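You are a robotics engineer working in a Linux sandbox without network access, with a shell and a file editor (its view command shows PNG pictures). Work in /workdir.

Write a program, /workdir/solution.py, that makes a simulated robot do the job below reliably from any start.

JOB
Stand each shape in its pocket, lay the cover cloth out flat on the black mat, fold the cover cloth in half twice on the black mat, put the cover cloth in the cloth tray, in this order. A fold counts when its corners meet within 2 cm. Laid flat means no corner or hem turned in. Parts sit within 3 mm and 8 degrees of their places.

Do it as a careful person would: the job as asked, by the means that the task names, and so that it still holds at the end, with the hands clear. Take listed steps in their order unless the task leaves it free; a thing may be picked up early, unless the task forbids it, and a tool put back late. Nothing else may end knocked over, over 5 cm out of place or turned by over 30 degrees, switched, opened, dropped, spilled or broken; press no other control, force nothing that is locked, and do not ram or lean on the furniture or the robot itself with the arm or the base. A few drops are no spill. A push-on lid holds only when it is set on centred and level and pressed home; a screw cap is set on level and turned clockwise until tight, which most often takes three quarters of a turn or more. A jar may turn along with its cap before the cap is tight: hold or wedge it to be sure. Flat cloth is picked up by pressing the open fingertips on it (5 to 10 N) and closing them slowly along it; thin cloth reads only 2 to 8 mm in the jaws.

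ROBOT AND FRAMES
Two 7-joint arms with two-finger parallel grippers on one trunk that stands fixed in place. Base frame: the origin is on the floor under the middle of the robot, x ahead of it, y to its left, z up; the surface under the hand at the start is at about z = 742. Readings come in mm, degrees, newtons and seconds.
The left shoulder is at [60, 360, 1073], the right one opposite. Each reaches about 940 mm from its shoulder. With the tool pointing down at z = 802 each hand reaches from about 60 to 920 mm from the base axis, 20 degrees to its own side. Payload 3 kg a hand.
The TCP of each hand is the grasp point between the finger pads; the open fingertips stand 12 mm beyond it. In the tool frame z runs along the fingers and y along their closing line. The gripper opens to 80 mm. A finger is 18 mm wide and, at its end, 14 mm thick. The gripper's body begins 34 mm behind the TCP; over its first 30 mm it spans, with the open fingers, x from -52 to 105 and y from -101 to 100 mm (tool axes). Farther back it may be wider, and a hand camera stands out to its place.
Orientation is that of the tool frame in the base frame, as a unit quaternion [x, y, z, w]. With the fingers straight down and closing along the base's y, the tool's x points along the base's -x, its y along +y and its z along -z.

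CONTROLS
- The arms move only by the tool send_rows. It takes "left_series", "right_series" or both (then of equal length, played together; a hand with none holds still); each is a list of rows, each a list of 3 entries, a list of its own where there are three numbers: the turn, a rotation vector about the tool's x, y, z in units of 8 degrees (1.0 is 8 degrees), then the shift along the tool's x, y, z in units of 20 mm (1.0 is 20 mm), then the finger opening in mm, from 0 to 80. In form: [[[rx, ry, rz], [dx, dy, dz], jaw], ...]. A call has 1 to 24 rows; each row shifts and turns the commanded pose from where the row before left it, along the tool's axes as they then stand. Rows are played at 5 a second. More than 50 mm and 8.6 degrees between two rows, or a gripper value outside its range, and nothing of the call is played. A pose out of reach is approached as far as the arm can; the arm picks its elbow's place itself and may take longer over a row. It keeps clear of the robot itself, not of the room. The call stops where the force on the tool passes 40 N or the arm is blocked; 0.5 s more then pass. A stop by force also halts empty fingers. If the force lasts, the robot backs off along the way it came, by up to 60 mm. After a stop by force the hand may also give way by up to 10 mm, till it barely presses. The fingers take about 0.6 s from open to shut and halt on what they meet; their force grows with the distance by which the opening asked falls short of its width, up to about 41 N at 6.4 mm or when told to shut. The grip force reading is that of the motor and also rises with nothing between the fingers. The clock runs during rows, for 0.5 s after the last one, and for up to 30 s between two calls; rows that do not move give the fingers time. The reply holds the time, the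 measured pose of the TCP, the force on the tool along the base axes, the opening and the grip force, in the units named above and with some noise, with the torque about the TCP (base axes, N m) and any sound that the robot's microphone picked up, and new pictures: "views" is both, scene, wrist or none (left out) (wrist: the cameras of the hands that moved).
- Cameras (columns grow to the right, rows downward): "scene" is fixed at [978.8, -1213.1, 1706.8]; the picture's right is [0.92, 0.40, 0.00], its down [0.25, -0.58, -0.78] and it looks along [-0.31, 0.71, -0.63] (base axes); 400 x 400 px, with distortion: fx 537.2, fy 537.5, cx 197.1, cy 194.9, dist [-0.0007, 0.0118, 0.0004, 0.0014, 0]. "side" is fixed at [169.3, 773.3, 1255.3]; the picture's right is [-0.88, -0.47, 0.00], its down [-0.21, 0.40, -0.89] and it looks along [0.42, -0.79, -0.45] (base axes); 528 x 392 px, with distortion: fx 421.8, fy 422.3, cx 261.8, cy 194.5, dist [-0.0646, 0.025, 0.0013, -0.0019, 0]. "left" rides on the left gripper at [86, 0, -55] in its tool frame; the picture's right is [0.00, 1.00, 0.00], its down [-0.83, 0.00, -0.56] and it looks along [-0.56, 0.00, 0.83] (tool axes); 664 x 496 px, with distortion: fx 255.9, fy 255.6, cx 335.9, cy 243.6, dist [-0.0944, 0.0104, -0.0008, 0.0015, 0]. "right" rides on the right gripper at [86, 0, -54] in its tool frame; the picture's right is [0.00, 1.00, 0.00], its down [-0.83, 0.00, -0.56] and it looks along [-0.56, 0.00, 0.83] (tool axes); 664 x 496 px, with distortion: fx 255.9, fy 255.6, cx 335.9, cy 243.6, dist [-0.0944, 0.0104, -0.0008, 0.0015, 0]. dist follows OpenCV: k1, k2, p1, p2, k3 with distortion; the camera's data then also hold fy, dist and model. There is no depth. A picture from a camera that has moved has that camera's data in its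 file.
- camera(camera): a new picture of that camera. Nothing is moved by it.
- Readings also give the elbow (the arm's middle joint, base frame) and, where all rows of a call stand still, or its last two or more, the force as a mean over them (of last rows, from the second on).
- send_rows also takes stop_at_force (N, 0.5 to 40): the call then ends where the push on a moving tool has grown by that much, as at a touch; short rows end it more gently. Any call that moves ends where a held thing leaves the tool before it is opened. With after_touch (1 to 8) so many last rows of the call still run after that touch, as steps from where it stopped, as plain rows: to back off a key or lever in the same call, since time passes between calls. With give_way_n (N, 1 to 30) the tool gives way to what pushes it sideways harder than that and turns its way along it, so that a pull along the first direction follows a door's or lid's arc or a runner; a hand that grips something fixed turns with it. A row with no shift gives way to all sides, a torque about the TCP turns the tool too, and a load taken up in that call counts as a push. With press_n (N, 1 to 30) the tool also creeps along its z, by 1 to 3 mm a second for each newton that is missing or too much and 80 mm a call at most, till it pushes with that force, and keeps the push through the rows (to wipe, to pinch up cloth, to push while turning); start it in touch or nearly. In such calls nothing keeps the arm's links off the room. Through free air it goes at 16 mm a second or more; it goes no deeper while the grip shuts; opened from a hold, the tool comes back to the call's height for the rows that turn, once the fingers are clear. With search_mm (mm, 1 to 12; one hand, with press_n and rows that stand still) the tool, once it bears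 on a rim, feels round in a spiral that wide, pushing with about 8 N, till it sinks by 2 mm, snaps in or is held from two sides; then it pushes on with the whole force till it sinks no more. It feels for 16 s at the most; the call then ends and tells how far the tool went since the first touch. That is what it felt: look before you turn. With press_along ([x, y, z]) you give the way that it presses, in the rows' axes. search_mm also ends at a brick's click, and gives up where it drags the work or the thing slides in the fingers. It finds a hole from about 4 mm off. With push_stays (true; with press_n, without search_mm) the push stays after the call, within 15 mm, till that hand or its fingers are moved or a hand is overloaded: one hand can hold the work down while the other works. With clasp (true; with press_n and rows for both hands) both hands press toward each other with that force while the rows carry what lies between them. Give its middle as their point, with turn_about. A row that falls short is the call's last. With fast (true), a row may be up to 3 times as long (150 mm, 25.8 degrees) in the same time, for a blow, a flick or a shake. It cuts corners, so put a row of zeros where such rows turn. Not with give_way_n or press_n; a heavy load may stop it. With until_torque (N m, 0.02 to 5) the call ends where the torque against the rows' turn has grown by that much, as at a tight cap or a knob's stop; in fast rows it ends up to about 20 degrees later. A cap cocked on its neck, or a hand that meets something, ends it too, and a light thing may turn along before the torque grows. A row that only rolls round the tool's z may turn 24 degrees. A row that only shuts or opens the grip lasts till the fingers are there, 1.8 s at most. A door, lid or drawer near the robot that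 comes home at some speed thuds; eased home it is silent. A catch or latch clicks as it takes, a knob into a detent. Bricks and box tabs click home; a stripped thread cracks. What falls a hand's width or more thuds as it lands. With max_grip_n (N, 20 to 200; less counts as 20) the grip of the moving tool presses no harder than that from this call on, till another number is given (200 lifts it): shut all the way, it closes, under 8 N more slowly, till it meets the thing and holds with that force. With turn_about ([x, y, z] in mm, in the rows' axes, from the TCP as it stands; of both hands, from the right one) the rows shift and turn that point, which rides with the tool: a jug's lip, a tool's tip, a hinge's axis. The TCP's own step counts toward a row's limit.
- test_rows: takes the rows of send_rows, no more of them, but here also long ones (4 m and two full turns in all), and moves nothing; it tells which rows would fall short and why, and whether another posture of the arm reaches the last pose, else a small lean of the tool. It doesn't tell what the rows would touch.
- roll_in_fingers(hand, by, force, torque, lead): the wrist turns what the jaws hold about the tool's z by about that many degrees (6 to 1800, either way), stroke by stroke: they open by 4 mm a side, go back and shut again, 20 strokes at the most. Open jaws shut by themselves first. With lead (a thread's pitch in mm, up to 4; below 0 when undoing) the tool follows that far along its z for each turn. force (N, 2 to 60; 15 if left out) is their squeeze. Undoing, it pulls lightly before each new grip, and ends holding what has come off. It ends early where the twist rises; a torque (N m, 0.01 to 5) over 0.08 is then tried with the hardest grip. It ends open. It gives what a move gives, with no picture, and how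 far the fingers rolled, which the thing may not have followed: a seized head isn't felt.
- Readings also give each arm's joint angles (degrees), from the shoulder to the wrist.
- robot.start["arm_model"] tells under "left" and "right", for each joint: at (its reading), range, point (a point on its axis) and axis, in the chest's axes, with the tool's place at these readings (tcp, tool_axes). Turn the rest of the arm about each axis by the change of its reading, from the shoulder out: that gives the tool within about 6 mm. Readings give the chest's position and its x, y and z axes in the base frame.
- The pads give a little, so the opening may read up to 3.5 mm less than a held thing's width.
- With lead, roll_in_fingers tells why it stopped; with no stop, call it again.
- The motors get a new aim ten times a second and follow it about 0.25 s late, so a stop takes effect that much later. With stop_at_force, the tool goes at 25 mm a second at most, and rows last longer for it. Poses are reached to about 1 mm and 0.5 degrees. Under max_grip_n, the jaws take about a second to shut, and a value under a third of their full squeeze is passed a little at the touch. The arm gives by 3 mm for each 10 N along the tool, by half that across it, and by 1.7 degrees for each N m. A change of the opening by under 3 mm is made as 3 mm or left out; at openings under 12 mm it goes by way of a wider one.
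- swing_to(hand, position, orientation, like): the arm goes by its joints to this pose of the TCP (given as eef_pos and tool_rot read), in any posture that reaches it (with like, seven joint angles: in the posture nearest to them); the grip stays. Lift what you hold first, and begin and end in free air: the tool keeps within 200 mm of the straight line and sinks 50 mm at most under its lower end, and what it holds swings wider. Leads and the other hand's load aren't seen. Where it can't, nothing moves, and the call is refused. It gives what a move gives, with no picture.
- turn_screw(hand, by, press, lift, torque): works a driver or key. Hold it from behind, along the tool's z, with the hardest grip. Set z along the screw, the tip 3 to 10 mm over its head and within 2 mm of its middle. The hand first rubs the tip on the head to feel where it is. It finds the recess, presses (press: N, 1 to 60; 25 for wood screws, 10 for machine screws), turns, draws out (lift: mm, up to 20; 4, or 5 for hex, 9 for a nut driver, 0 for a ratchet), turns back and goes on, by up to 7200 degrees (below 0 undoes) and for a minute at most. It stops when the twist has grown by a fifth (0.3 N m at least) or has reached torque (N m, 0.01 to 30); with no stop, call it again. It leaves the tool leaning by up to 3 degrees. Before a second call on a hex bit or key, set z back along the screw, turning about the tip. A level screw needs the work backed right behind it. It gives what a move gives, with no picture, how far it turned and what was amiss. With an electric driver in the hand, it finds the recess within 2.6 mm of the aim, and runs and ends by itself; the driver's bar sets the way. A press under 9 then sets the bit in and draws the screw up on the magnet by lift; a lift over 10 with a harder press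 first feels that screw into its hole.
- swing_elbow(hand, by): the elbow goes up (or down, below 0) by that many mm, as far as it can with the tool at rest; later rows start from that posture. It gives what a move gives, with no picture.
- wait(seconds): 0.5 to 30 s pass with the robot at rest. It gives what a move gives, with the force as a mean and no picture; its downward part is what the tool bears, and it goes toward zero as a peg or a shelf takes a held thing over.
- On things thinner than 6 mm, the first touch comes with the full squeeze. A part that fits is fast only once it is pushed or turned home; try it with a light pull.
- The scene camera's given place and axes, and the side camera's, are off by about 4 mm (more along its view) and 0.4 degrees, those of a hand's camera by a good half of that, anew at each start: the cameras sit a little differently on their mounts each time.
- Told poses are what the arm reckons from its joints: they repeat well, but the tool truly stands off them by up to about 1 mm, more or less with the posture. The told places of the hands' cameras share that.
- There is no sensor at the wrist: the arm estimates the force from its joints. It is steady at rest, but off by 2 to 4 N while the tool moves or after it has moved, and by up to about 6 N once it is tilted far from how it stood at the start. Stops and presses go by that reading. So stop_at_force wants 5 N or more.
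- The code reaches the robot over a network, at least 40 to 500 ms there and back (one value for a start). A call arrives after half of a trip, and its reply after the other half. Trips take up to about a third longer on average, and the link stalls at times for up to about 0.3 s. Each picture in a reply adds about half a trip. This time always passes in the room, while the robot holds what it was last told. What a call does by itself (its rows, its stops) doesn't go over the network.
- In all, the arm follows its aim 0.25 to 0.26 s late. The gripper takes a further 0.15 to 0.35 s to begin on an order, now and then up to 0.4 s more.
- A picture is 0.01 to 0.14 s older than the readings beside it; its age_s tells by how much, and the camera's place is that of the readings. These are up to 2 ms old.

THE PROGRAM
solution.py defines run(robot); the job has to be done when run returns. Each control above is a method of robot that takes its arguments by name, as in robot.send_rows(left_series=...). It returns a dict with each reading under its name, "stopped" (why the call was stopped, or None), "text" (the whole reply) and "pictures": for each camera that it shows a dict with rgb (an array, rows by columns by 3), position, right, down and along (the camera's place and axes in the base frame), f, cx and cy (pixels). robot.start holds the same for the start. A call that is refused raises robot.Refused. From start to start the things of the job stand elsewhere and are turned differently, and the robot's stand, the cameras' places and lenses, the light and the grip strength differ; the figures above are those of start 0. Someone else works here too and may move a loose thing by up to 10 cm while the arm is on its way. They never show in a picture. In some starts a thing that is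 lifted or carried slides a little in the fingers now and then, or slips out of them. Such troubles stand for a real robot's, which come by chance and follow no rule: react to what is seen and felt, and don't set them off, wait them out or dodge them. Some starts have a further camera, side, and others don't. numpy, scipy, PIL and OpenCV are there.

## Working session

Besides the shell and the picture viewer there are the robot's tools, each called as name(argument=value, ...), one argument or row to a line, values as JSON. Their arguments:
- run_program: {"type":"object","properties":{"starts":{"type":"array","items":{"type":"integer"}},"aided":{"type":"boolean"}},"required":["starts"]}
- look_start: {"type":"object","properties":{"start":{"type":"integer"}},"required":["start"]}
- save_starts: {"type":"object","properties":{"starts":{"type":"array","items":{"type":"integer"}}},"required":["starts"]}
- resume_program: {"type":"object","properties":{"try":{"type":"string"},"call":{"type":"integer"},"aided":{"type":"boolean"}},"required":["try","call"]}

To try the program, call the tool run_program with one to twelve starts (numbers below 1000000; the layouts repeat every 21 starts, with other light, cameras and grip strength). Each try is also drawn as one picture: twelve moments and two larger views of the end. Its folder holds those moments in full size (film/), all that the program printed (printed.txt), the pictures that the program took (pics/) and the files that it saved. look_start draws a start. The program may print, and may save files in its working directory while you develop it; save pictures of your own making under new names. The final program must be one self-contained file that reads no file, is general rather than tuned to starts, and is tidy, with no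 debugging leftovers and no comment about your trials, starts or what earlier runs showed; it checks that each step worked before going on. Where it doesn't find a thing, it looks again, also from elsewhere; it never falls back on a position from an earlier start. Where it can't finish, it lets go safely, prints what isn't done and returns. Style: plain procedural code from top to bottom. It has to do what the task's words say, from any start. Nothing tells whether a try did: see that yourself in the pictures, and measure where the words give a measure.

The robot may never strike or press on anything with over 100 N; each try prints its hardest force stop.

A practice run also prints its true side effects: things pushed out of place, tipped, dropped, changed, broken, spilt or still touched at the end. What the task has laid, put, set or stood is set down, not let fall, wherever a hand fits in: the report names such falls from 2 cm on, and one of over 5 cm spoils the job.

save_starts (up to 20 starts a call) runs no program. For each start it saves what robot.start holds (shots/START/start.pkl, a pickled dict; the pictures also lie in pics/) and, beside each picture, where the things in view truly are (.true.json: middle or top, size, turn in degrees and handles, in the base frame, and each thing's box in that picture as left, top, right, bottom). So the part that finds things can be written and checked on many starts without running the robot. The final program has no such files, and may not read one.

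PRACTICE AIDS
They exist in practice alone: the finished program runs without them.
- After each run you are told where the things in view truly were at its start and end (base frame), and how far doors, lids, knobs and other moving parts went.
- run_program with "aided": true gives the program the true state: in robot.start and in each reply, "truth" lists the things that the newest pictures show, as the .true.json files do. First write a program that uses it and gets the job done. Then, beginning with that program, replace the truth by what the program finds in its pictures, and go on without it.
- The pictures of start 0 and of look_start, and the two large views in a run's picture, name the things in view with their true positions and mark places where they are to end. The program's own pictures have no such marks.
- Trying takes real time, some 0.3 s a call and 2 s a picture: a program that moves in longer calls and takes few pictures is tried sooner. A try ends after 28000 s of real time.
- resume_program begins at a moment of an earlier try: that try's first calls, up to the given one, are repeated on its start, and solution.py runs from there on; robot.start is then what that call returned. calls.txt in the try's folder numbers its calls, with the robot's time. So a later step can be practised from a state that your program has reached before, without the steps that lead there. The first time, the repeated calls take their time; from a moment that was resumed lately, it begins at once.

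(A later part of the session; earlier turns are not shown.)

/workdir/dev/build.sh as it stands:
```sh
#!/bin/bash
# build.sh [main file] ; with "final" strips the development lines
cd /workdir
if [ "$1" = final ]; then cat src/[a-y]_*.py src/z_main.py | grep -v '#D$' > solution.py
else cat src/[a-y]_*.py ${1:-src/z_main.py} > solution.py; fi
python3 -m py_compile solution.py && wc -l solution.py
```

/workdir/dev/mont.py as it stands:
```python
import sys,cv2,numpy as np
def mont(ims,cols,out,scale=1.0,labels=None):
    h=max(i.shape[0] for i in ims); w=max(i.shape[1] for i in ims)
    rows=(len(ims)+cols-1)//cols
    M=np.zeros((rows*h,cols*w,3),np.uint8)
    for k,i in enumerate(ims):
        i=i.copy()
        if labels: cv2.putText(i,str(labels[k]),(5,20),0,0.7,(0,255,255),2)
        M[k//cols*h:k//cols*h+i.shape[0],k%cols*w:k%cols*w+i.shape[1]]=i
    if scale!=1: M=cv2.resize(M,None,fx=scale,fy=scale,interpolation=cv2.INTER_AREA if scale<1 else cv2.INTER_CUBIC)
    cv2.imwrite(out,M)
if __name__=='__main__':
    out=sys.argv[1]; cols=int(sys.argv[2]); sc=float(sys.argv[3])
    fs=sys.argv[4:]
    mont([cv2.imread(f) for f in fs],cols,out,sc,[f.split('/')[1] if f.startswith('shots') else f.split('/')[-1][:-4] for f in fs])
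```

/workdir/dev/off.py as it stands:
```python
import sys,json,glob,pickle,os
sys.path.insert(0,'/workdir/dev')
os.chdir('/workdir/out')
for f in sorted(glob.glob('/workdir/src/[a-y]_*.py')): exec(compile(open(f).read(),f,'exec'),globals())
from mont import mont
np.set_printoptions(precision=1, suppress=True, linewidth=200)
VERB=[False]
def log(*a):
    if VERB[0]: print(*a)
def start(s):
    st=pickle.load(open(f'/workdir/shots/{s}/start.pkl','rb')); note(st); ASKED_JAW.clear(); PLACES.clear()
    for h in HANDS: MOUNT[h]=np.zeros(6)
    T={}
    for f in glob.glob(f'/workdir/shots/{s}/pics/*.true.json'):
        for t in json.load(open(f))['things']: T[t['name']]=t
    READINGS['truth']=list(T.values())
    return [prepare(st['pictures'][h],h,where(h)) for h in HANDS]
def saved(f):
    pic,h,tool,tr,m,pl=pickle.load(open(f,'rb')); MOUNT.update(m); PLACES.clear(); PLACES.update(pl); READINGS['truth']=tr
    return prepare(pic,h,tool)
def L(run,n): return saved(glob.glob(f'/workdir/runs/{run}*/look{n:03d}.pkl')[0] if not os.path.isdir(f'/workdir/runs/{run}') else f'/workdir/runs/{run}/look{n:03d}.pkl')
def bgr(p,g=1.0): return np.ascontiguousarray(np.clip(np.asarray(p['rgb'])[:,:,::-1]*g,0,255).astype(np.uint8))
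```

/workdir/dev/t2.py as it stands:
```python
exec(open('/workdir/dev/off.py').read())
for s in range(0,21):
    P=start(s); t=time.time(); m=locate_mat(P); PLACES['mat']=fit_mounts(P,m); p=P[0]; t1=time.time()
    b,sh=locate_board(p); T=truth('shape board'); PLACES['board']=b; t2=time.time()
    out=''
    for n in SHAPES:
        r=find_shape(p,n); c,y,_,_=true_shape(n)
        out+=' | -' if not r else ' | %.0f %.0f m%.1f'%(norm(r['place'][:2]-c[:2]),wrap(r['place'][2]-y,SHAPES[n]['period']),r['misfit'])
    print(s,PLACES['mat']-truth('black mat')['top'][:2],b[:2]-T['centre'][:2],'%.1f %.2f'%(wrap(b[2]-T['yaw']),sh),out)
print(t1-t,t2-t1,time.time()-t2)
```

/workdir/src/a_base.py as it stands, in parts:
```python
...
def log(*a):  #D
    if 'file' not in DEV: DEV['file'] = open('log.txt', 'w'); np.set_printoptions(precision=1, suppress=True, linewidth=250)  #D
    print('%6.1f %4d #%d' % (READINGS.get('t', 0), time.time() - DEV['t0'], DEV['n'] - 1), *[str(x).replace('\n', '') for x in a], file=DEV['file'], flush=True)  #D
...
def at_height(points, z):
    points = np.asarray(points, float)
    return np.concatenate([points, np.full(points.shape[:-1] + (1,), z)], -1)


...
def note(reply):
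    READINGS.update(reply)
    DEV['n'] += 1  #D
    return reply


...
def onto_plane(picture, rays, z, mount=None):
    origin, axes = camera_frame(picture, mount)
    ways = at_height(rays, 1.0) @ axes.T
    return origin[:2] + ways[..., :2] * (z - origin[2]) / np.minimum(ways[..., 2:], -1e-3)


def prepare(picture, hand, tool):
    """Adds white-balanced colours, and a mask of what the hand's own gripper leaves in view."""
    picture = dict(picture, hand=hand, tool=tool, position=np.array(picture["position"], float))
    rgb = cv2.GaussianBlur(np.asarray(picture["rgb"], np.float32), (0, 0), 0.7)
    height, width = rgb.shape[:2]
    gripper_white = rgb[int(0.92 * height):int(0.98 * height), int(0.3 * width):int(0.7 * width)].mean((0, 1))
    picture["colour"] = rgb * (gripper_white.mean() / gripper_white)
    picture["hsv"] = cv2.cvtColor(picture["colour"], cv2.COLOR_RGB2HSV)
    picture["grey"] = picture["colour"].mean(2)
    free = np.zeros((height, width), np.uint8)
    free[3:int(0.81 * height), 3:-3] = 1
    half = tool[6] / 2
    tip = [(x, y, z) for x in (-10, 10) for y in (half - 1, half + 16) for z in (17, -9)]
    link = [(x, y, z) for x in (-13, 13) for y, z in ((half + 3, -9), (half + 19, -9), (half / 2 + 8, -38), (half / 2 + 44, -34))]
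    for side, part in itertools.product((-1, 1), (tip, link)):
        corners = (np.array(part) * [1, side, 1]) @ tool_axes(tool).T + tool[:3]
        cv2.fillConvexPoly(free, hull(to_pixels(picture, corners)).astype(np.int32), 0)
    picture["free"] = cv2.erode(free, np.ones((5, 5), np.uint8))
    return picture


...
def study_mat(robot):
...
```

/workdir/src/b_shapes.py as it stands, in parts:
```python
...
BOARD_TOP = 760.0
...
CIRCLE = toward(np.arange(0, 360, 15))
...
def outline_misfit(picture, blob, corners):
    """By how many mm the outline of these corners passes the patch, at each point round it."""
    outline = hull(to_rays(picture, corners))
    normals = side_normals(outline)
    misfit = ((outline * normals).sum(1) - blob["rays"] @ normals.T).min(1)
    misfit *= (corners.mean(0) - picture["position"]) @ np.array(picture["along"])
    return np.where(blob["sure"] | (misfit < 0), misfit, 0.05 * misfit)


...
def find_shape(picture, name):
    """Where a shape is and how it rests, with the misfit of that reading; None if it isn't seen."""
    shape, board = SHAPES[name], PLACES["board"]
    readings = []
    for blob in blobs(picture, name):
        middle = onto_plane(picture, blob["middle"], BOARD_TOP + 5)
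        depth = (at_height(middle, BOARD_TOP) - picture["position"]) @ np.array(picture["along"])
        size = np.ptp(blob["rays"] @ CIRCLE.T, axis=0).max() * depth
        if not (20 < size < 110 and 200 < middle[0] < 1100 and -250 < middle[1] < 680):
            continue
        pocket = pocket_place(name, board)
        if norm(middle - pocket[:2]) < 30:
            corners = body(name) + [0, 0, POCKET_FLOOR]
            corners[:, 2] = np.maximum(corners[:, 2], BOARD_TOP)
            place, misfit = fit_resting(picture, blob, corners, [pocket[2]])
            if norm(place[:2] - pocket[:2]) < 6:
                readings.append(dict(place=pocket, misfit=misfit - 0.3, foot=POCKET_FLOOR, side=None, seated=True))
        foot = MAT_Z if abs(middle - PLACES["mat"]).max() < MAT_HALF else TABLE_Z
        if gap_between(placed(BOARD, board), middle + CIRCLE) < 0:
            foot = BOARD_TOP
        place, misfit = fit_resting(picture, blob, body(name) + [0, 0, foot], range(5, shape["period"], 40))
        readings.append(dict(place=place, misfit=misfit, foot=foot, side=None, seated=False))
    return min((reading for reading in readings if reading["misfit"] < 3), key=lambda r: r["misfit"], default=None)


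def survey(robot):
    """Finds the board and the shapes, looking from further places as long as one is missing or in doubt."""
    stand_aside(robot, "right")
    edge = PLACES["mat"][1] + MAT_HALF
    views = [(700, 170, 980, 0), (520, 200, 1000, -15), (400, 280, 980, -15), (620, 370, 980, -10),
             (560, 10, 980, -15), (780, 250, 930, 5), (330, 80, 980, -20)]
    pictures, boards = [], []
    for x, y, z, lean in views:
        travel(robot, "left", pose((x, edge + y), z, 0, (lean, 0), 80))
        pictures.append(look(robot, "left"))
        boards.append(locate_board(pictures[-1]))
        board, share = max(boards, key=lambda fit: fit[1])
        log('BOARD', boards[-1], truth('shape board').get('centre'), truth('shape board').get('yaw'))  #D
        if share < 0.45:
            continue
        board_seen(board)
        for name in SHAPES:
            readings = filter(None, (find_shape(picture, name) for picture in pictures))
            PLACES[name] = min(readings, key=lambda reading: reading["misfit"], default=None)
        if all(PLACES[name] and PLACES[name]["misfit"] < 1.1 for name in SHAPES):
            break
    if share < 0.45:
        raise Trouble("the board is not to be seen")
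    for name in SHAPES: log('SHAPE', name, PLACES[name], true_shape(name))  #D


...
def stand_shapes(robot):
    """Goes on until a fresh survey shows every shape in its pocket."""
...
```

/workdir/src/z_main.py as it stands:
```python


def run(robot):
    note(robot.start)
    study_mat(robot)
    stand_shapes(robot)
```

View /workdir/out/m1.png

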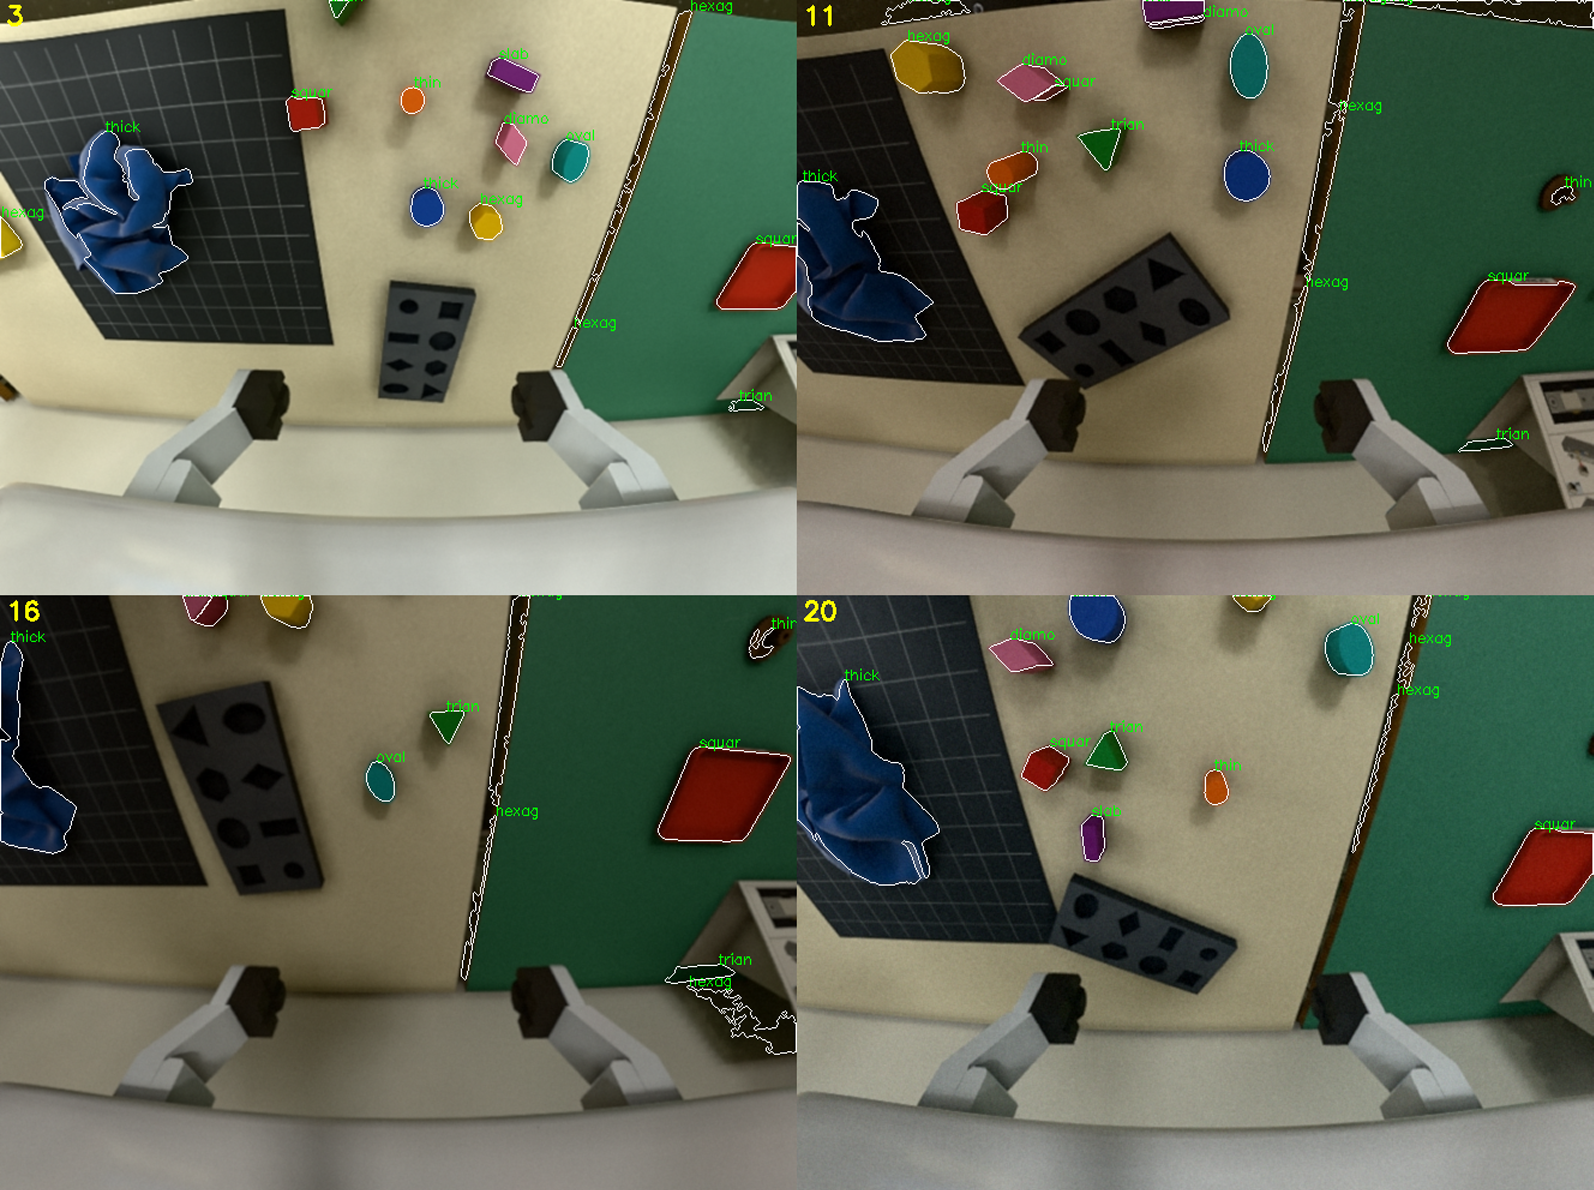

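```bash
cd /workdir && python3 - <<'EOF'
b=open('src/b_shapes.py').read()
b=b.replace('''    misfit *= (corners.mean(0) - picture["position"]) @ np.array(picture["along"])
''','''    misfit *= depth_at(picture, blob["middle"], corners[:, 2].mean())
''')
b=b.replace('''        depth = (at_height(middle, BOARD_TOP) - picture["position"]) @ np.array(picture["along"])
        size = np.ptp(blob["rays"] @ CIRCLE.T, axis=0).max() * depth
''','''        size = np.ptp(blob["rays"] @ CIRCLE.T, axis=0).max() * depth_at(picture, blob["middle"], BOARD_TOP)
''')
b=b.replace('PLACES[name]["misfit"] < 1.1','PLACES[name]["misfit"] < 1.3')
open('src/b_shapes.py','w').write(b)
a=open('src/a_base.py').read()
a=a.replace('''def prepare(picture''','''def depth_at(picture, ray, z):
    return float((at_height(onto_plane(picture, ray, z), z) - picture["position"]) @ np.array(picture["along"]))


def prepare(picture''')
open('src/a_base.py','w').write(a)
EOF
cat > dev/m_shapes.py <<'EOF'


def run(robot):
    note(robot.start)
    try:
        study_mat(robot)
        stand_shapes(robot)
    except Exception:
        log(traceback.format_exc().replace('\n', ' | '))
    log('END')
EOF
python3 dev/t2.py | sed -n '4p;12p;17p'; dev/build.sh dev/m_shapes.py
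```

```text
3 [-2.1 -1.3] [-0.9 -1.5] -0.7 0.67  | 4 -5 m1.1 | 1 3 m0.8 | 1 -5 m0.8 | 11 2 m1.3 | 2 -0 m0.5 | 2 0 m1.1 | 1 1 m0.9 | 1 1 m1.0
11 [-1.6 -2.3] [-1.9 -1.1] 0.2 0.80  | 3 -1 m0.8 | 2 -5 m0.6 | 1 -0 m0.6 | 4 1 m1.3 | 2 -4 m0.6 | 2 -9 m2.5 | 2 -1 m0.7 | 1 2 m0.6
16 [-1.7 -2.4] [-1.3 -1.9] 0.0 0.88  | 108 -5 m1.7 | - | 2 -17 m1.4 | 3 -1 m0.8 | - | - | 10 63 m1.9 | 3 -0 m1.0
945 solution.py
```

run_program(
  starts=[5],
  aided=true,
)

```text
start 5: the program ran to its end; ended at 477 s after 306 calls; force stops 0; side effects: none; picture: runs/030_start5/film.png
truly, at the start (base frame, mm): shape board middle [726.0, 286.0, 750.0], turned -138.0 degrees; square prism middle [538.0, 350.0, 762.0], turned 6.0 degrees; thick cylinder middle [480.0, 256.0, 758.0], turned -84.0 degrees; hexagonal prism middle [514.0, 175.0, 761.0], turned 121.0 degrees; triangular prism middle [444.0, 339.0, 760.0], turned -114.0 degrees; thin cylinder middle [558.0, 244.0, 765.0], turned 81.0 degrees; flat slab middle [442.0, 179.0, 758.0], turned -108.0 degrees; diamond prism middle [512.0, 408.0, 760.0], turned -23.0 degrees; oval prism middle [674.0, 461.0, 759.0], turned -97.0 degrees; cover cloth middle [652.0, -38.0, 763.0], its own corners [[544.0, 43.0, 750.0], [596.0, -104.0, 743.0], [652.0, -55.0, 793.0], [719.0, 68.0, 743.0]], 28% lying open; black mat top [630.0, -70.0, 742.0], turned -90.0 degrees; cloth tray top [572.0, -492.0, 744.0], turned -102.0 degrees; cloth tray middle [572.0, -492.0, 757.0], turned -102.0 degrees
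truly, at the end (base frame, mm): shape board middle [725.0, 286.0, 750.0], turned -138.0 degrees; square prism middle [814.0, 326.0, 768.0], turned 43.0 degrees; thick cylinder middle [769.0, 285.0, 764.0], turned -72.0 degrees; hexagonal prism middle [724.0, 243.0, 767.0], turned 43.0 degrees; triangular prism middle [673.0, 201.0, 766.0], turned 102.0 degrees; thin cylinder middle [772.0, 372.0, 771.0], turned 63.0 degrees; flat slab middle [727.0, 331.0, 764.0], turned -138.0 degrees; diamond prism middle [682.0, 288.0, 766.0], turned 44.0 degrees; oval prism middle [636.0, 247.0, 765.0], turned -138.0 degrees; cover cloth middle [652.0, -38.0, 763.0], its own corners [[544.0, 43.0, 750.0], [596.0, -104.0, 743.0], [652.0, -55.0, 793.0], [719.0, 68.0, 743.0]], 28% lying open; black mat top [630.0, -70.0, 742.0], turned -90.0 degrees; cloth tray top [572.0, -492.0, 744.0], turned -102.0 degrees; cloth tray middle [572.0, -492.0, 757.0], turned -102.0 degrees
Looking again: the board is not to be seen
Looking again: the board is not to be seen
Looking again: the board is not to be seen
Looking again: the board is not to be seen
Looking again: the board is not to be seen
Looking again: the board is not to be seen
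Looking again: the board is not to be seen
Looking again: the board is not to be seen
Looking again: the board is not to be seen
Looking again: the board is not where it was seen
```

```bash
cd /workdir; grep -v '  mv\|  jaw' runs/030_start5/log.txt | sed "s/array//g; s/'//g" | cut -c1-230 | head -75
```

```text
   0.0    3 #2 mat score 0.79805255
  28.0   39 #16 MOUNT [630.43, -69.68, 0.16, -0.06, 0.3, 0.15, 1.8, -0.7, -0.28, -0.04, 0.01, -0.13, -0.42, 0.29, -0.29] [438, 560, 382, 376, 338, 372, 281, 275] rms 0.23280591534344808 [630.0, -70.0, 742.0]
  33.7   48 #18 BOARD (([725. , 285.6, 222.4]), 0.8954545454545455) [726.0, 286.0, 750.0] -138.0
  36.4   52 #20 BOARD (([724. , 286.3, 222.3]), 0.819672131147541) [726.0, 286.0, 750.0] -138.0
  36.4   53 #20 SHAPE square {place: ([537.9, 350.6,   5.3]), misfit: 0.5376463768924494, foot: 740.0, side: None, seated: False} [[538.0, 350.0, 762.0], 6.0, 0, [740.0, 785.0]]
  36.4   53 #20 SHAPE thick cylinder {place: ([479.9, 255.7,   2.1]), misfit: 0.6146823562905918, foot: 740.0, side: None, seated: False} [[480.0, 256.0, 758.0], -84.0, 0, [740.0, 776.0]]
  36.4   53 #20 SHAPE hexagon {place: ([514.1, 174.6,  -1.1]), misfit: 0.855644426433578, foot: 740.0, side: None, seated: False} [[514.0, 175.0, 761.0], 121.0, 0, [740.0, 782.0]]
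  36.4   53 #20 SHAPE triangle {place: ([439.1, 341.3, 126.8]), misfit: 0.3993038463386242, foot: 740.0, side: None, seated: False} [[439.0, 341.2, 760.0], -114.0, 0, [740.0, 780.0]]
  36.4   53 #20 SHAPE thin cylinder {place: ([557.2, 244.7,   8.4]), misfit: 0.6383398750980526, foot: 740.0, side: None, seated: False} [[558.0, 244.0, 765.0], 81.0, 0, [740.0, 790.0]]
  36.4   53 #20 SHAPE slab {place: ([442.1, 177.5,  70.5]), misfit: 0.898222010294726, foot: 740.0, side: None, seated: False} [[442.0, 179.0, 758.0], -108.0, 0, [740.0, 776.0]]
  36.4   53 #20 SHAPE diamond {place: ([512.5, 408.8, -21.1]), misfit: 0.7971634151392402, foot: 740.0, side: None, seated: False} [[512.0, 408.0, 760.0], -23.0, 0, [740.0, 780.0]]
  36.4   53 #20 SHAPE oval {place: ([673.5, 460.9,  84.1]), misfit: 0.5490380608513642, foot: 740.0, side: None, seated: False} [[674.0, 461.0, 759.0], -97.0, 0, [740.0, 778.0]]
  36.4   53 #20 TRANSFER thick cylinder 16.766829043003916 (210, 90) (0, 90) 
  40.6   59 #22 CLOSE thick cylinder {place: ([480.2, 255.5,   0.1]), misfit: 0.3281635871609099, foot: 740.0, side: None, seated: False} [[480.0, 256.0, 758.0], -84.0, 0, [740.0, 776.0]]
  48.6   71 #27 HELD thick cylinder (0, 90) [-0.2 -0.2  2.   0.  -3.2 -0.2 -0.1] cost 1.1 est foot [769.9 282.4 820.5] [[769.0, 284.0, 840.0], -72.0, 0, [822.0, 858.0]]
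  48.6   71 #27 BOARD [725.5 285.3 222.3] 0.8349056603773585 [726.0, 286.0, 750.0] -138.0
  52.2   76 #29    stopped: stopped in row 6 (left hand): the force on the tool changed by as much as was asked; the commanded pose now lies on the 
  52.2   76 #29 SEAT thick cylinder 0 [ 0.8 -0.1  0.4  0.3  0.  -0.   nan]
  54.7   80 #31 TRANSFER slab 15.779043930634156 (180, 90) (0, 90) 
  57.9   85 #33 CLOSE slab {place: ([442.6, 178.9,  71.8]), misfit: 0.3186838391037383, foot: 740.0, side: None, seated: False} [[442.0, 179.0, 758.0], -108.0, 0, [740.0, 776.0]]
  65.5   96 #38 HELD slab (0, 90) [-1.9  0.4  3.3 -0.1  1.  -0.1  0.3] cost 0.7 est foot [728.9 328.5 819.2] [[728.0, 330.0, 839.0], -138.0, 0, [821.0, 857.0]]
  65.5   96 #38 BOARD [726.  285.6 222.3] 0.8224852071005917 [726.0, 286.0, 750.0] -138.0
  69.0  102 #40    stopped: stopped in row 6 (left hand): the force on the tool changed by as much as was asked; the commanded pose now lies on the 
  69.0  102 #40 SEAT slab 0 [ 0.4 -0.5 -0.5  0.   0.   0.   nan]
  71.2  104 #42 TRANSFER oval 16.175362098118512 (180, 90) (0, 90) 
  74.0  108 #44 CLOSE oval {place: ([674.1, 460.8,  83.6]), misfit: 0.37390233115061516, foot: 740.0, side: None, seated: False} [[674.0, 461.0, 759.0], -97.0, 0, [740.0, 778.0]]
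  81.1  118 #49 HELD oval (0, 90) [-1.   0.2  2.2 -0.6 -0.7 -0.1  0.4] cost 1.8 est foot [637.6 244.9 818.9] [[636.0, 246.0, 839.0], -138.0, 0, [820.0, 858.0]]
  81.1  118 #49 BOARD [725.3 285.9 222.4] 0.781021897810219 [726.0, 286.0, 750.0] -138.0
  84.1  123 #51    stopped: stopped in row 5 (left hand): the force on the tool changed by as much as was asked; the commanded pose now lies on the 
  84.1  123 #51 SEAT oval 0 [-0.2  0.7 11.3  0.2  0.2 -0.1  nan]
  85.1  126 #53 HELD oval (0, 90) [-1.4  0.2  1.6 -0.5 -0.4  0.   0.4] cost 1.8 est foot [636.2 246.4 818.7] [[635.0, 248.0, 839.0], -138.0, 1, [820.0, 859.0]]
  85.1  126 #53 BOARD [725.5 285.7 222.3] 0.7761194029850746 [725.0, 286.0, 750.0] -138.0
  88.6  131 #55    stopped: stopped in row 6 (left hand): the force on the tool changed by as much as was asked; the commanded pose now lies on the 
  88.6  131 #55 SEAT oval 1 [ 0.5 -0.2  0.   0.1  0.   0.1  nan]
  90.9  134 #57 TRANSFER triangle 16.64359749906159 (90, 90) (330, 90) 
  93.5  137 #59 CLOSE triangle {place: ([439.8, 341. ,   6.6]), misfit: 0.35275936778280487, foot: 740.0, side: None, seated: False} [[439.0, 341.2, 760.0], -114.0, 0, [740.0, 780.0]]
 101.8  149 #64 HELD triangle (330, 90) [-1.9  0.   0.4  0.4  2.4  0.8 -0.3] cost 2.5 est foot [677.  199.4 819.3] [[677.3, 200.1, 841.0], -138.0, 0, [821.0, 861.0]]
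 101.8  149 #64 BOARD [724.9 285.6 222.2] 0.926605504587156 [725.0, 286.0, 750.0] -138.0
 105.9  155 #66    stopped: stopped in row 6 (left hand): the force on the tool changed by as much as was asked; the commanded pose now lies on the 
 105.9  155 #66 SEAT triangle 0 [ 0.8  0.1  0.3 -0.2 -0.1  0.1  nan]
 108.5  159 #68 TRANSFER hexagon 16.401778875350477 (390, -90) (90, -90) 
 110.9  163 #70 CLOSE hexagon {place: ([513.9, 174.5,  62.1]), misfit: 0.5784069446882589, foot: 740.0, side: None, seated: False} [[514.0, 175.0, 761.0], 121.0, 0, [740.0, 782.0]]
 119.2  176 #75 HELD hexagon (90, -90) [ 11.4  -0.3  -1.   -0.2 -13.7   3.7  -2.1] cost 30.1 est foot [724.2 245.7 819.7] [[722.0, 243.0, 839.0], 42.0, 1, [817.0, 860.0]]
 119.2  176 #75 BOARD [724.9 284.9 222.3] 0.8349514563106796 [725.0, 286.0, 750.0] -138.0
 122.3  181 #77    stopped: stopped in row 3 (left hand): the force on the tool changed by as much as was asked; the commanded pose now lies on the 
 122.3  181 #77 SEAT hexagon 0 [ 0.5  0.8 20.8  0.   0.3  0.3  nan]
 123.4  184 #79 HELD hexagon (90, -90) [-0.4 -0.4  1.6 -0.1 -4.2  1.6  0.6] cost 4.7 est foot [720.7 238.3 815. ] [[719.0, 237.0, 838.0], 46.0, 14, [813.0, 863.0]]
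 123.4  184 #79 BOARD [724.5 284.7 222.3] 0.9245283018867925 [725.0, 286.0, 750.0] -138.0
 126.6  189 #81    stopped: stopped in row 5 (left hand): the force on the tool changed by as much as was asked; the commanded pose now lies on the 
 130.2  196 #82 SEAT hexagon 1 [-0.6  0.3  0.1 -0.  -0.6 -0.6  nan]
 132.4  199 #84 TRANSFER diamond 15.86263262667563 (211.3, 90) (31.3, 90) 
 135.1  203 #86 CLOSE diamond {place: ([511.5, 408.2, -23.2]), misfit: 0.28304623787853034, foot: 740.0, side: None, seated: False} [[512.0, 408.0, 760.0], -23.0, 0, [740.0, 780.0]]
 142.8  215 #91 HELD diamond (31.3, 90) [ 1.9  0.4  0.5 -0.1 -2.   1.  -0. ] cost 0.9 est foot [680.1 286.8 818.5] [[680.0, 287.0, 839.0], 42.0, 0, [819.0, 859.0]]
 142.8  215 #91 BOARD [725.3 286.4 222.3] 0.7222222222222222 [726.0, 286.0, 750.0] -138.0
 146.0  221 #93    stopped: stopped in row 6 (left hand): the force on the tool changed by as much as was asked; the commanded pose now lies on the 
 146.0  221 #93 SEAT diamond 0 [ 1.  -0.5  6.9  0.4 -0.1  0.3  nan]
 147.1  224 #95 HELD diamond (31.3, 90) [ 2.4  0.2  5.  -0.  -1.7  1.8 -0.2] cost 2.6 est foot [680.5 288.5 813.3] [[682.0, 288.0, 833.0], 44.0, 1, [812.0, 853.0]]
 147.1  224 #95 BOARD [725.8 286.1 222.3] 0.6888888888888889 [726.0, 286.0, 750.0] -138.0
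 149.9  229 #97    stopped: stopped in row 4 (left hand): the force on the tool changed by as much as was asked; the commanded pose now lies on the 
 153.0  236 #98 SEAT diamond 1 [-0.9  0.1  2.3 -0.7  0.3 -0.3  nan]
 155.5  239 #100 TRANSFER square 16.027933744232833 (180, 90) (0, 90) 
 158.9  244 #102 CLOSE square {place: ([538.2, 350.2,   6.5]), misfit: 0.3190697708124546, foot: 740.0, side: None, seated: False} [[538.0, 350.0, 762.0], 6.0, 0, [740.0, 785.0]]
 166.4  255 #107 HELD square (0, 90) [ 0.4  0.1  0.6  0.  -4.7  0.6 -0. ] cost 1.4 est foot [817.3 323.9 813.4] [[816.0, 326.0, 837.0], 42.0, 0, [814.0, 859.0]]
 166.4  255 #107 BOARD [725.7 285.1 222.1] 0.6976744186046512 [726.0, 286.0, 750.0] -138.0
 169.5  260 #109    stopped: stopped in row 6 (left hand): the force on the tool changed by as much as was asked; the commanded pose now lies on the 
 169.5  260 #109 SEAT square 0 [-0.   0.4 11.4  0.   0.   0.1  nan]
 170.5  263 #111 HELD square (0, 90) [ 0.4  0.   1.7 -0.  -4.9 -0.3  0.2] cost 1.4 est foot [815.2 325.1 811.7] [[815.0, 326.0, 836.0], 43.0, 5, [812.0, 859.0]]
 170.5  263 #111 BOARD [725.3 285.8 222.2] 0.5411764705882353 [726.0, 286.0, 750.0] -138.0
 173.5  269 #113    stopped: stopped in row 5 (left hand): the force on the tool changed by as much as was asked; the commanded pose now lies on the 
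 177.1  277 #114 SEAT square 1 [-0.8 -0.1 -0.3  0.4  0.8 -0.9  nan]
 179.3  280 #116 TRANSFER thin cylinder 16.358246520735594 (225, 90) (0, 90) 
 182.1  284 #118 CLOSE thin cylinder {place: ([557.8, 244.1,  -2.4]), misfit: 0.33889842821749677, foot: 740.0, side: None, seated: False} [[558.0, 244.0, 765.0], 81.0, 0, [740.0, 790.0]]
 188.6  295 #123 HELD thin cylinder (0, 90) [ 2.7 -0.   0.5 -0.1 -5.8 -2.2  0.6] cost 1.0 est foot [775.2 369.4 808. ] [[774.0, 371.0, 833.0], 65.0, 0, [808.0, 859.0]]
 188.6  295 #123 BOARD [724.4 285.6 222. ] 0.6129032258064516 [725.0, 286.0, 750.0] -138.0
 192.1  301 #125    stopped: stopped in row 6 (left hand): the force on the tool changed by as much as was asked; the commanded pose now lies on the 
```

```bash
cd /workdir && grep -v '  mv\|  jaw' runs/030_start5/log.txt | sed "s/array//g; s/'//g" | cut -c1-130 | sed -n '76,88p'; tail -30 runs/030_start5/log.txt | grep -v '  mv' | sed "s/array//g; s/'//g" | cut -c1-200; cat > dev/t4.py <<'EOF'
exec(open('/workdir/dev/off.py').read())
N=[int(x) for x in sys.argv[2:]]
mont([bgr(L(sys.argv[1],n)) for n in N],3 if len(N)>4 else 2,'m1.png',0.8 if len(N)>4 else 1.1,N)
EOF
ls runs/030_start5/*.pkl | tr '\n' ' ' | sed 's/runs.030_start5.look//g; s/.pkl//g'; python3 dev/t4.py 030 75 79 123 130 132 136
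```

```text
 192.1  301 #125 SEAT thin cylinder 0 [ 0.8 -0.4  1.5 -0.1  0.2 -0.1  nan]
 197.3  310 #129 BOARD (([722.3, 313.5,  40.3]), 0.21904761904761905) [725.0, 286.0, 750.0] -138.0
 199.8  313 #131 BOARD (([691. , 296.7,  38.2]), 0.13559322033898305) [725.0, 286.0, 750.0] -138.0
 202.1  317 #133 BOARD (([727., 288., 224.]), 0.0) [725.0, 286.0, 750.0] -138.0
 204.8  321 #135 BOARD (([691.1,  69.2, 325.7]), 0.18018018018018017) [725.0, 286.0, 750.0] -138.0
 208.2  327 #137 BOARD (([710.7, 287.9, 216.2]), 0.0) [725.0, 286.0, 750.0] -138.0
 211.3  332 #139 BOARD (([722. , 313.3,  40.2]), 0.26262626262626265) [725.0, 286.0, 750.0] -138.0
 215.0  338 #141 BOARD (([379.8, -92.1, 452.4]), 0.19047619047619047) [725.0, 286.0, 750.0] -138.0
 215.0  338 #141 TROUBLE the board is not to be seen
 218.3  344 #143 BOARD (([727.2, 318.7, 217.2]), 0.21428571428571427) [725.0, 286.0, 750.0] -138.0
 220.8  347 #145 BOARD (([689.6, 297.6,  38.7]), 0.0) [725.0, 286.0, 750.0] -138.0
 223.0  350 #147 BOARD (([688., 294., 224.]), 0.0) [725.0, 286.0, 750.0] -138.0
 225.7  354 #149 BOARD (([691.6,  68.6, 328.2]), 0.1651376146788991) [725.0, 286.0, 750.0] -138.0
 448.1  680 #290 SHAPE triangle {place: ([527. , 210.1,  42. ]), misfit: 0.516033676317287, foot: 740.0, side: None, seated: False} [[525.7, 210.2, 760.0], 162.0, 0, [740.0, 780.0]]
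 448.1  680 #290 SHAPE thin cylinder {place: ([772.1, 371.9, 222.5]), misfit: 0.24354094006389532, foot: 745.0, side: None, seated: True} [[772.0, 372.0, 771.0], 63.0, 0, [746.0, 796.0]]
 448.1  680 #290 SHAPE slab {place: ([726.4, 330. , 222.5]), misfit: 0.4515852507296842, foot: 745.0, side: None, seated: True} [[727.0, 331.0, 764.0], -138.0, 0, [746.0, 782.0]]
 448.1  680 #290 SHAPE diamond {place: ([680.7, 288.1, 222.5]), misfit: 0.4746883191095936, foot: 745.0, side: None, seated: True} [[682.0, 288.0, 766.0], 44.0, 0, [746.0, 786.0]]
 448.1  680 #290 SHAPE oval {place: ([634.9, 246.3, 222.5]), misfit: 0.1861438009837963, foot: 745.0, side: None, seated: True} [[636.0, 247.0, 765.0], -138.0, 0, [746.0, 784.0]]
 448.1  680 #290 TRANSFER triangle 16.230402183555906 (330, -90) (90, -90) 
 455.1  687 #292 CLOSE triangle {place: ([525.7, 209.8,  41.6]), misfit: 0.4696601515466237, foot: 740.0, side: None, seated: False} [[525.7, 210.2, 760.0], 162.0, 0, [740.0, 780.0]]
 460.1  693 #295   jaw l [0] [531.2, 210.8, 775.8] F [1.1, -0.4, -0.4] w 32.0 40.8  
 462.9  699 #297 HELD triangle (90, -90) [-2.3 -1.   2.2 -0.3 -0.3 -0.6 -0.2] cost 3.2 est foot [675.  199.3 816.2] [[677.4, 201.2, 839.0], 103.0, 0, [819.0, 859.0]]
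 462.9  699 #297 BOARD [724.9 286.2 222.4] 0.8253968253968254 [725.0, 286.0, 750.0] -138.0
 466.0  704 #299    stopped: stopped in row 5 (left hand): the force on the tool changed by as much as was asked; the commanded pose now lies on the 
 466.0  704 #299 SEAT triangle 0 [ 0.4 -1.1 11.7 -0.1 -0.2  0.2  nan]
 467.0  708 #301 HELD triangle (90, -90) [-1.4 -0.9  2.1 -0.2 -0.7 -0.7 -0.3] cost 3.4 est foot [677.5 200.  817.1] [[680.4, 201.1, 840.0], 102.0, 0, [820.0, 860.0]]
 467.0  708 #301 BOARD [725.2 286.1 222.4] 0.8769230769230769 [725.0, 286.0, 750.0] -138.0
 470.2  714 #303    stopped: stopped in row 5 (left hand): the force on the tool changed by as much as was asked; the commanded pose now lies on the 
 474.1  723 #304   jaw l [0, 0, 0] [681.5, 197.5, 781.7] F [-0.2, 0.7, 0.7] w 32.0 40.5 stopped in row 3 (left hand): it sank and bears again, or is held from two sides; the commanded pose is now the 
 474.1  723 #304 SEAT triangle 1 [-1.3  0.8 -1.4  0.2 -0.4  0.2  nan]
 475.4  724 #305   jaw l [39.0, 39.0] [681.5, 197.5, 781.7] F [-0.3, 0.8, 0.0] w 39.1 0.1  
 476.6  725 #306 Traceback (most recent call last): |   File "solution.py", line 942, in run |     stand_shapes(robot) |     ~~~~~~~~~~~~^^^^^^^ |   File "solution.py", line 935, in stand_shapes |    
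 476.6  725 #306 END
001 002 005 007 009 012 014 016 018 020 022 027 033 038 044 049 053 059 064 070 075 079 086 091 095 102 107 111 118 123 129 131 133 135 137 139 141 143 145 147 149 151 153 155 157 159 161 163 165 167 169 171 173 175 177 179 181 183 185 187 189 191 193 195 197 199 201 203 205 207 209 211 213 215 217 219 221 223 225 227 229 231 233 235 237 239 241 243 245 247 249 251 253 255 257 259 261 263 265 267 269 274 276 282 284 286 288 290 292 297 301 Traceback (most recent call last):
  File "/workdir/dev/t4.py", line 3, in <module>
    mont([bgr(L(sys.argv[1],n)) for n in N],3 if len(N)>4 else 2,'m1.png',0.8 if len(N)>4 else 1.1,N)
              ~^^^^^^^^^^^^^^^
  File "<string>", line 21, in L
IndexError: list index out of range
```

```bash
cd /workdir && grep -v '  mv\|  jaw' runs/030_start5/log.txt | sed "s/array//g; s/'//g" | cut -c1-200 | grep -A22 '#267' | head -30; python3 dev/t4.py 030 75 79 123 129 131 133
```

```text
 410.5  617 #267 BOARD (([447. , -35.2, 349.3]), 0.1652892561983471) [725.0, 286.0, 750.0] -138.0
 410.5  620 #267 SHAPE square {place: ([810.1, 327. ,  42.4]), misfit: 1.2624242268880337, foot: 760.0, side: None, seated: False} [[814.0, 326.0, 768.0], 42.0, 0, [746.0, 791.0]]
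 410.5  620 #267 SHAPE thick cylinder {place: ([753.9, 278.6, -23.1]), misfit: 1.6911365166588306, foot: 760.0, side: None, seated: False} [[769.0, 285.0, 764.0], -72.0, 0, [746.0, 782.0]]
 410.5  620 #267 SHAPE hexagon {place: ([719.4, 246.1,  -9.8]), misfit: 1.4527044938399944, foot: 760.0, side: None, seated: False} [[724.0, 243.0, 767.0], 43.0, 0, [746.0, 788.0]]
 410.5  620 #267 SHAPE triangle {place: ([670.5, 198.9, 103.2]), misfit: 1.2663125420779433, foot: 760.0, side: None, seated: False} [[677.2, 201.0, 766.0], -137.0, 0, [746.0, 786.0]]
 410.5  620 #267 SHAPE thin cylinder {place: ([767.8, 374. ,   1.9]), misfit: 1.3876725949002806, foot: 760.0, side: None, seated: False} [[772.0, 372.0, 771.0], 63.0, 0, [746.0, 796.0]]
 410.5  620 #267 SHAPE slab {place: ([728.3, 329.9,  40.2]), misfit: 0.5633797135946207, foot: 760.0, side: None, seated: False} [[727.0, 331.0, 764.0], -138.0, 0, [746.0, 782.0]]
 410.5  620 #267 SHAPE diamond {place: ([679.2, 289.5,  41.8]), misfit: 0.5237472355055216, foot: 760.0, side: None, seated: False} [[682.0, 288.0, 766.0], 44.0, 0, [746.0, 786.0]]
 410.5  620 #267 SHAPE oval {place: ([635.2, 249.3,  46.1]), misfit: 0.6768924097417799, foot: 760.0, side: None, seated: False} [[636.0, 247.0, 765.0], -138.0, 0, [746.0, 784.0]]
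 410.5  620 #267 TRANSFER triangle 7.666422360850431 (330, -90) (330, -90) 
 417.1  627 #269 CLOSE triangle {place: ([671.2, 202. , 104.9]), misfit: 2.0251558621369603, foot: 760.0, side: None, seated: False} [[677.2, 201.0, 766.0], -137.0, 0, [746.0, 786.0]]
 424.4  639 #274 HELD triangle (330, -90) [-5.6 -0.1 13.8  0.1  1.8  0.  -0.9] cost 2.3 est foot [766.4 363.  806.1] [[766.7, 361.2, 826.0], 162.0, 0, [806.0, 846.0]]
 424.4  639 #274 BOARD [718.2 280.9 402.5] 0.0 [725.0, 286.0, 750.0] -138.0
 427.2  645 #276 HELD triangle (330, -90) [-5.4  0.2 13.9 -0.2 -0.2  0.5 -0.9] cost 2.5 est foot [525.5 204.9 807.4] [[525.8, 205.2, 826.0], 161.0, 1, [806.0, 847.0]]
 430.4  650 #278    stopped: stopped in row 5 (left hand): the force on the tool changed by as much as was asked; the commanded pose now lies on the 
 432.8  653 #280 TROUBLE the board is not where it was seen
 436.8  659 #282 BOARD (([723.1, 313.4, 220. ]), 0.17647058823529413) [725.0, 286.0, 750.0] -138.0
 439.4  663 #284 BOARD (([692.3, 295.7,  40.8]), 0.1623931623931624) [725.0, 286.0, 750.0] -138.0
 441.8  668 #286 BOARD (([724., 288., 224.]), 0.0) [725.0, 286.0, 750.0] -138.0
 444.7  672 #288 BOARD (([685.7,  70.7, 324. ]), 0.16981132075471697) [725.0, 286.0, 750.0] -138.0
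 448.1  677 #290 BOARD (([724.5, 286.2, 222.5]), 0.78) [725.0, 286.0, 750.0] -138.0
 448.1  680 #290 SHAPE square {place: ([814. , 326.1, 222.5]), misfit: 0.1883799715774287, foot: 745.0, side: None, seated: True} [[814.0, 326.0, 768.0], 42.0, 0, [746.0, 791.0]]
 448.1  680 #290 SHAPE thick cylinder {place: ([768.3, 284.3, 222.5]), misfit: 0.6252102893560076, foot: 745.0, side: None, seated: True} [[769.0, 285.0, 764.0], -72.0, 0, [746.0, 782.0]]
 448.1  680 #290 SHAPE hexagon {place: ([722.5, 242.4, 222.5]), misfit: 0.5385807429145926, foot: 745.0, side: None, seated: True} [[724.0, 243.0, 767.0], 43.0, 0, [746.0, 788.0]]
 448.1  680 #290 SHAPE triangle {place: ([527. , 210.1,  42. ]), misfit: 0.516033676317287, foot: 740.0, side: None, seated: False} [[525.7, 210.2, 760.0], 162.0, 0, [740.0, 780.0]]
 448.1  680 #290 SHAPE thin cylinder {place: ([772.1, 371.9, 222.5]), misfit: 0.24354094006389532, foot: 745.0, side: None, seated: True} [[772.0, 372.0, 771.0], 63.0, 0, [746.0, 796.0]]
 448.1  680 #290 SHAPE slab {place: ([726.4, 330. , 222.5]), misfit: 0.4515852507296842, foot: 745.0, side: None, seated: True} [[727.0, 331.0, 764.0], -138.0, 0, [746.0, 782.0]]
 448.1  680 #290 SHAPE diamond {place: ([680.7, 288.1, 222.5]), misfit: 0.4746883191095936, foot: 745.0, side: None, seated: True} [[682.0, 288.0, 766.0], 44.0, 0, [746.0, 786.0]]
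 448.1  680 #290 SHAPE oval {place: ([634.9, 246.3, 222.5]), misfit: 0.1861438009837963, foot: 745.0, side: None, seated: True} [[636.0, 247.0, 765.0], -138.0, 0, [746.0, 784.0]]
 448.1  680 #290 TRANSFER triangle 16.230402183555906 (330, -90) (90, -90) 
```

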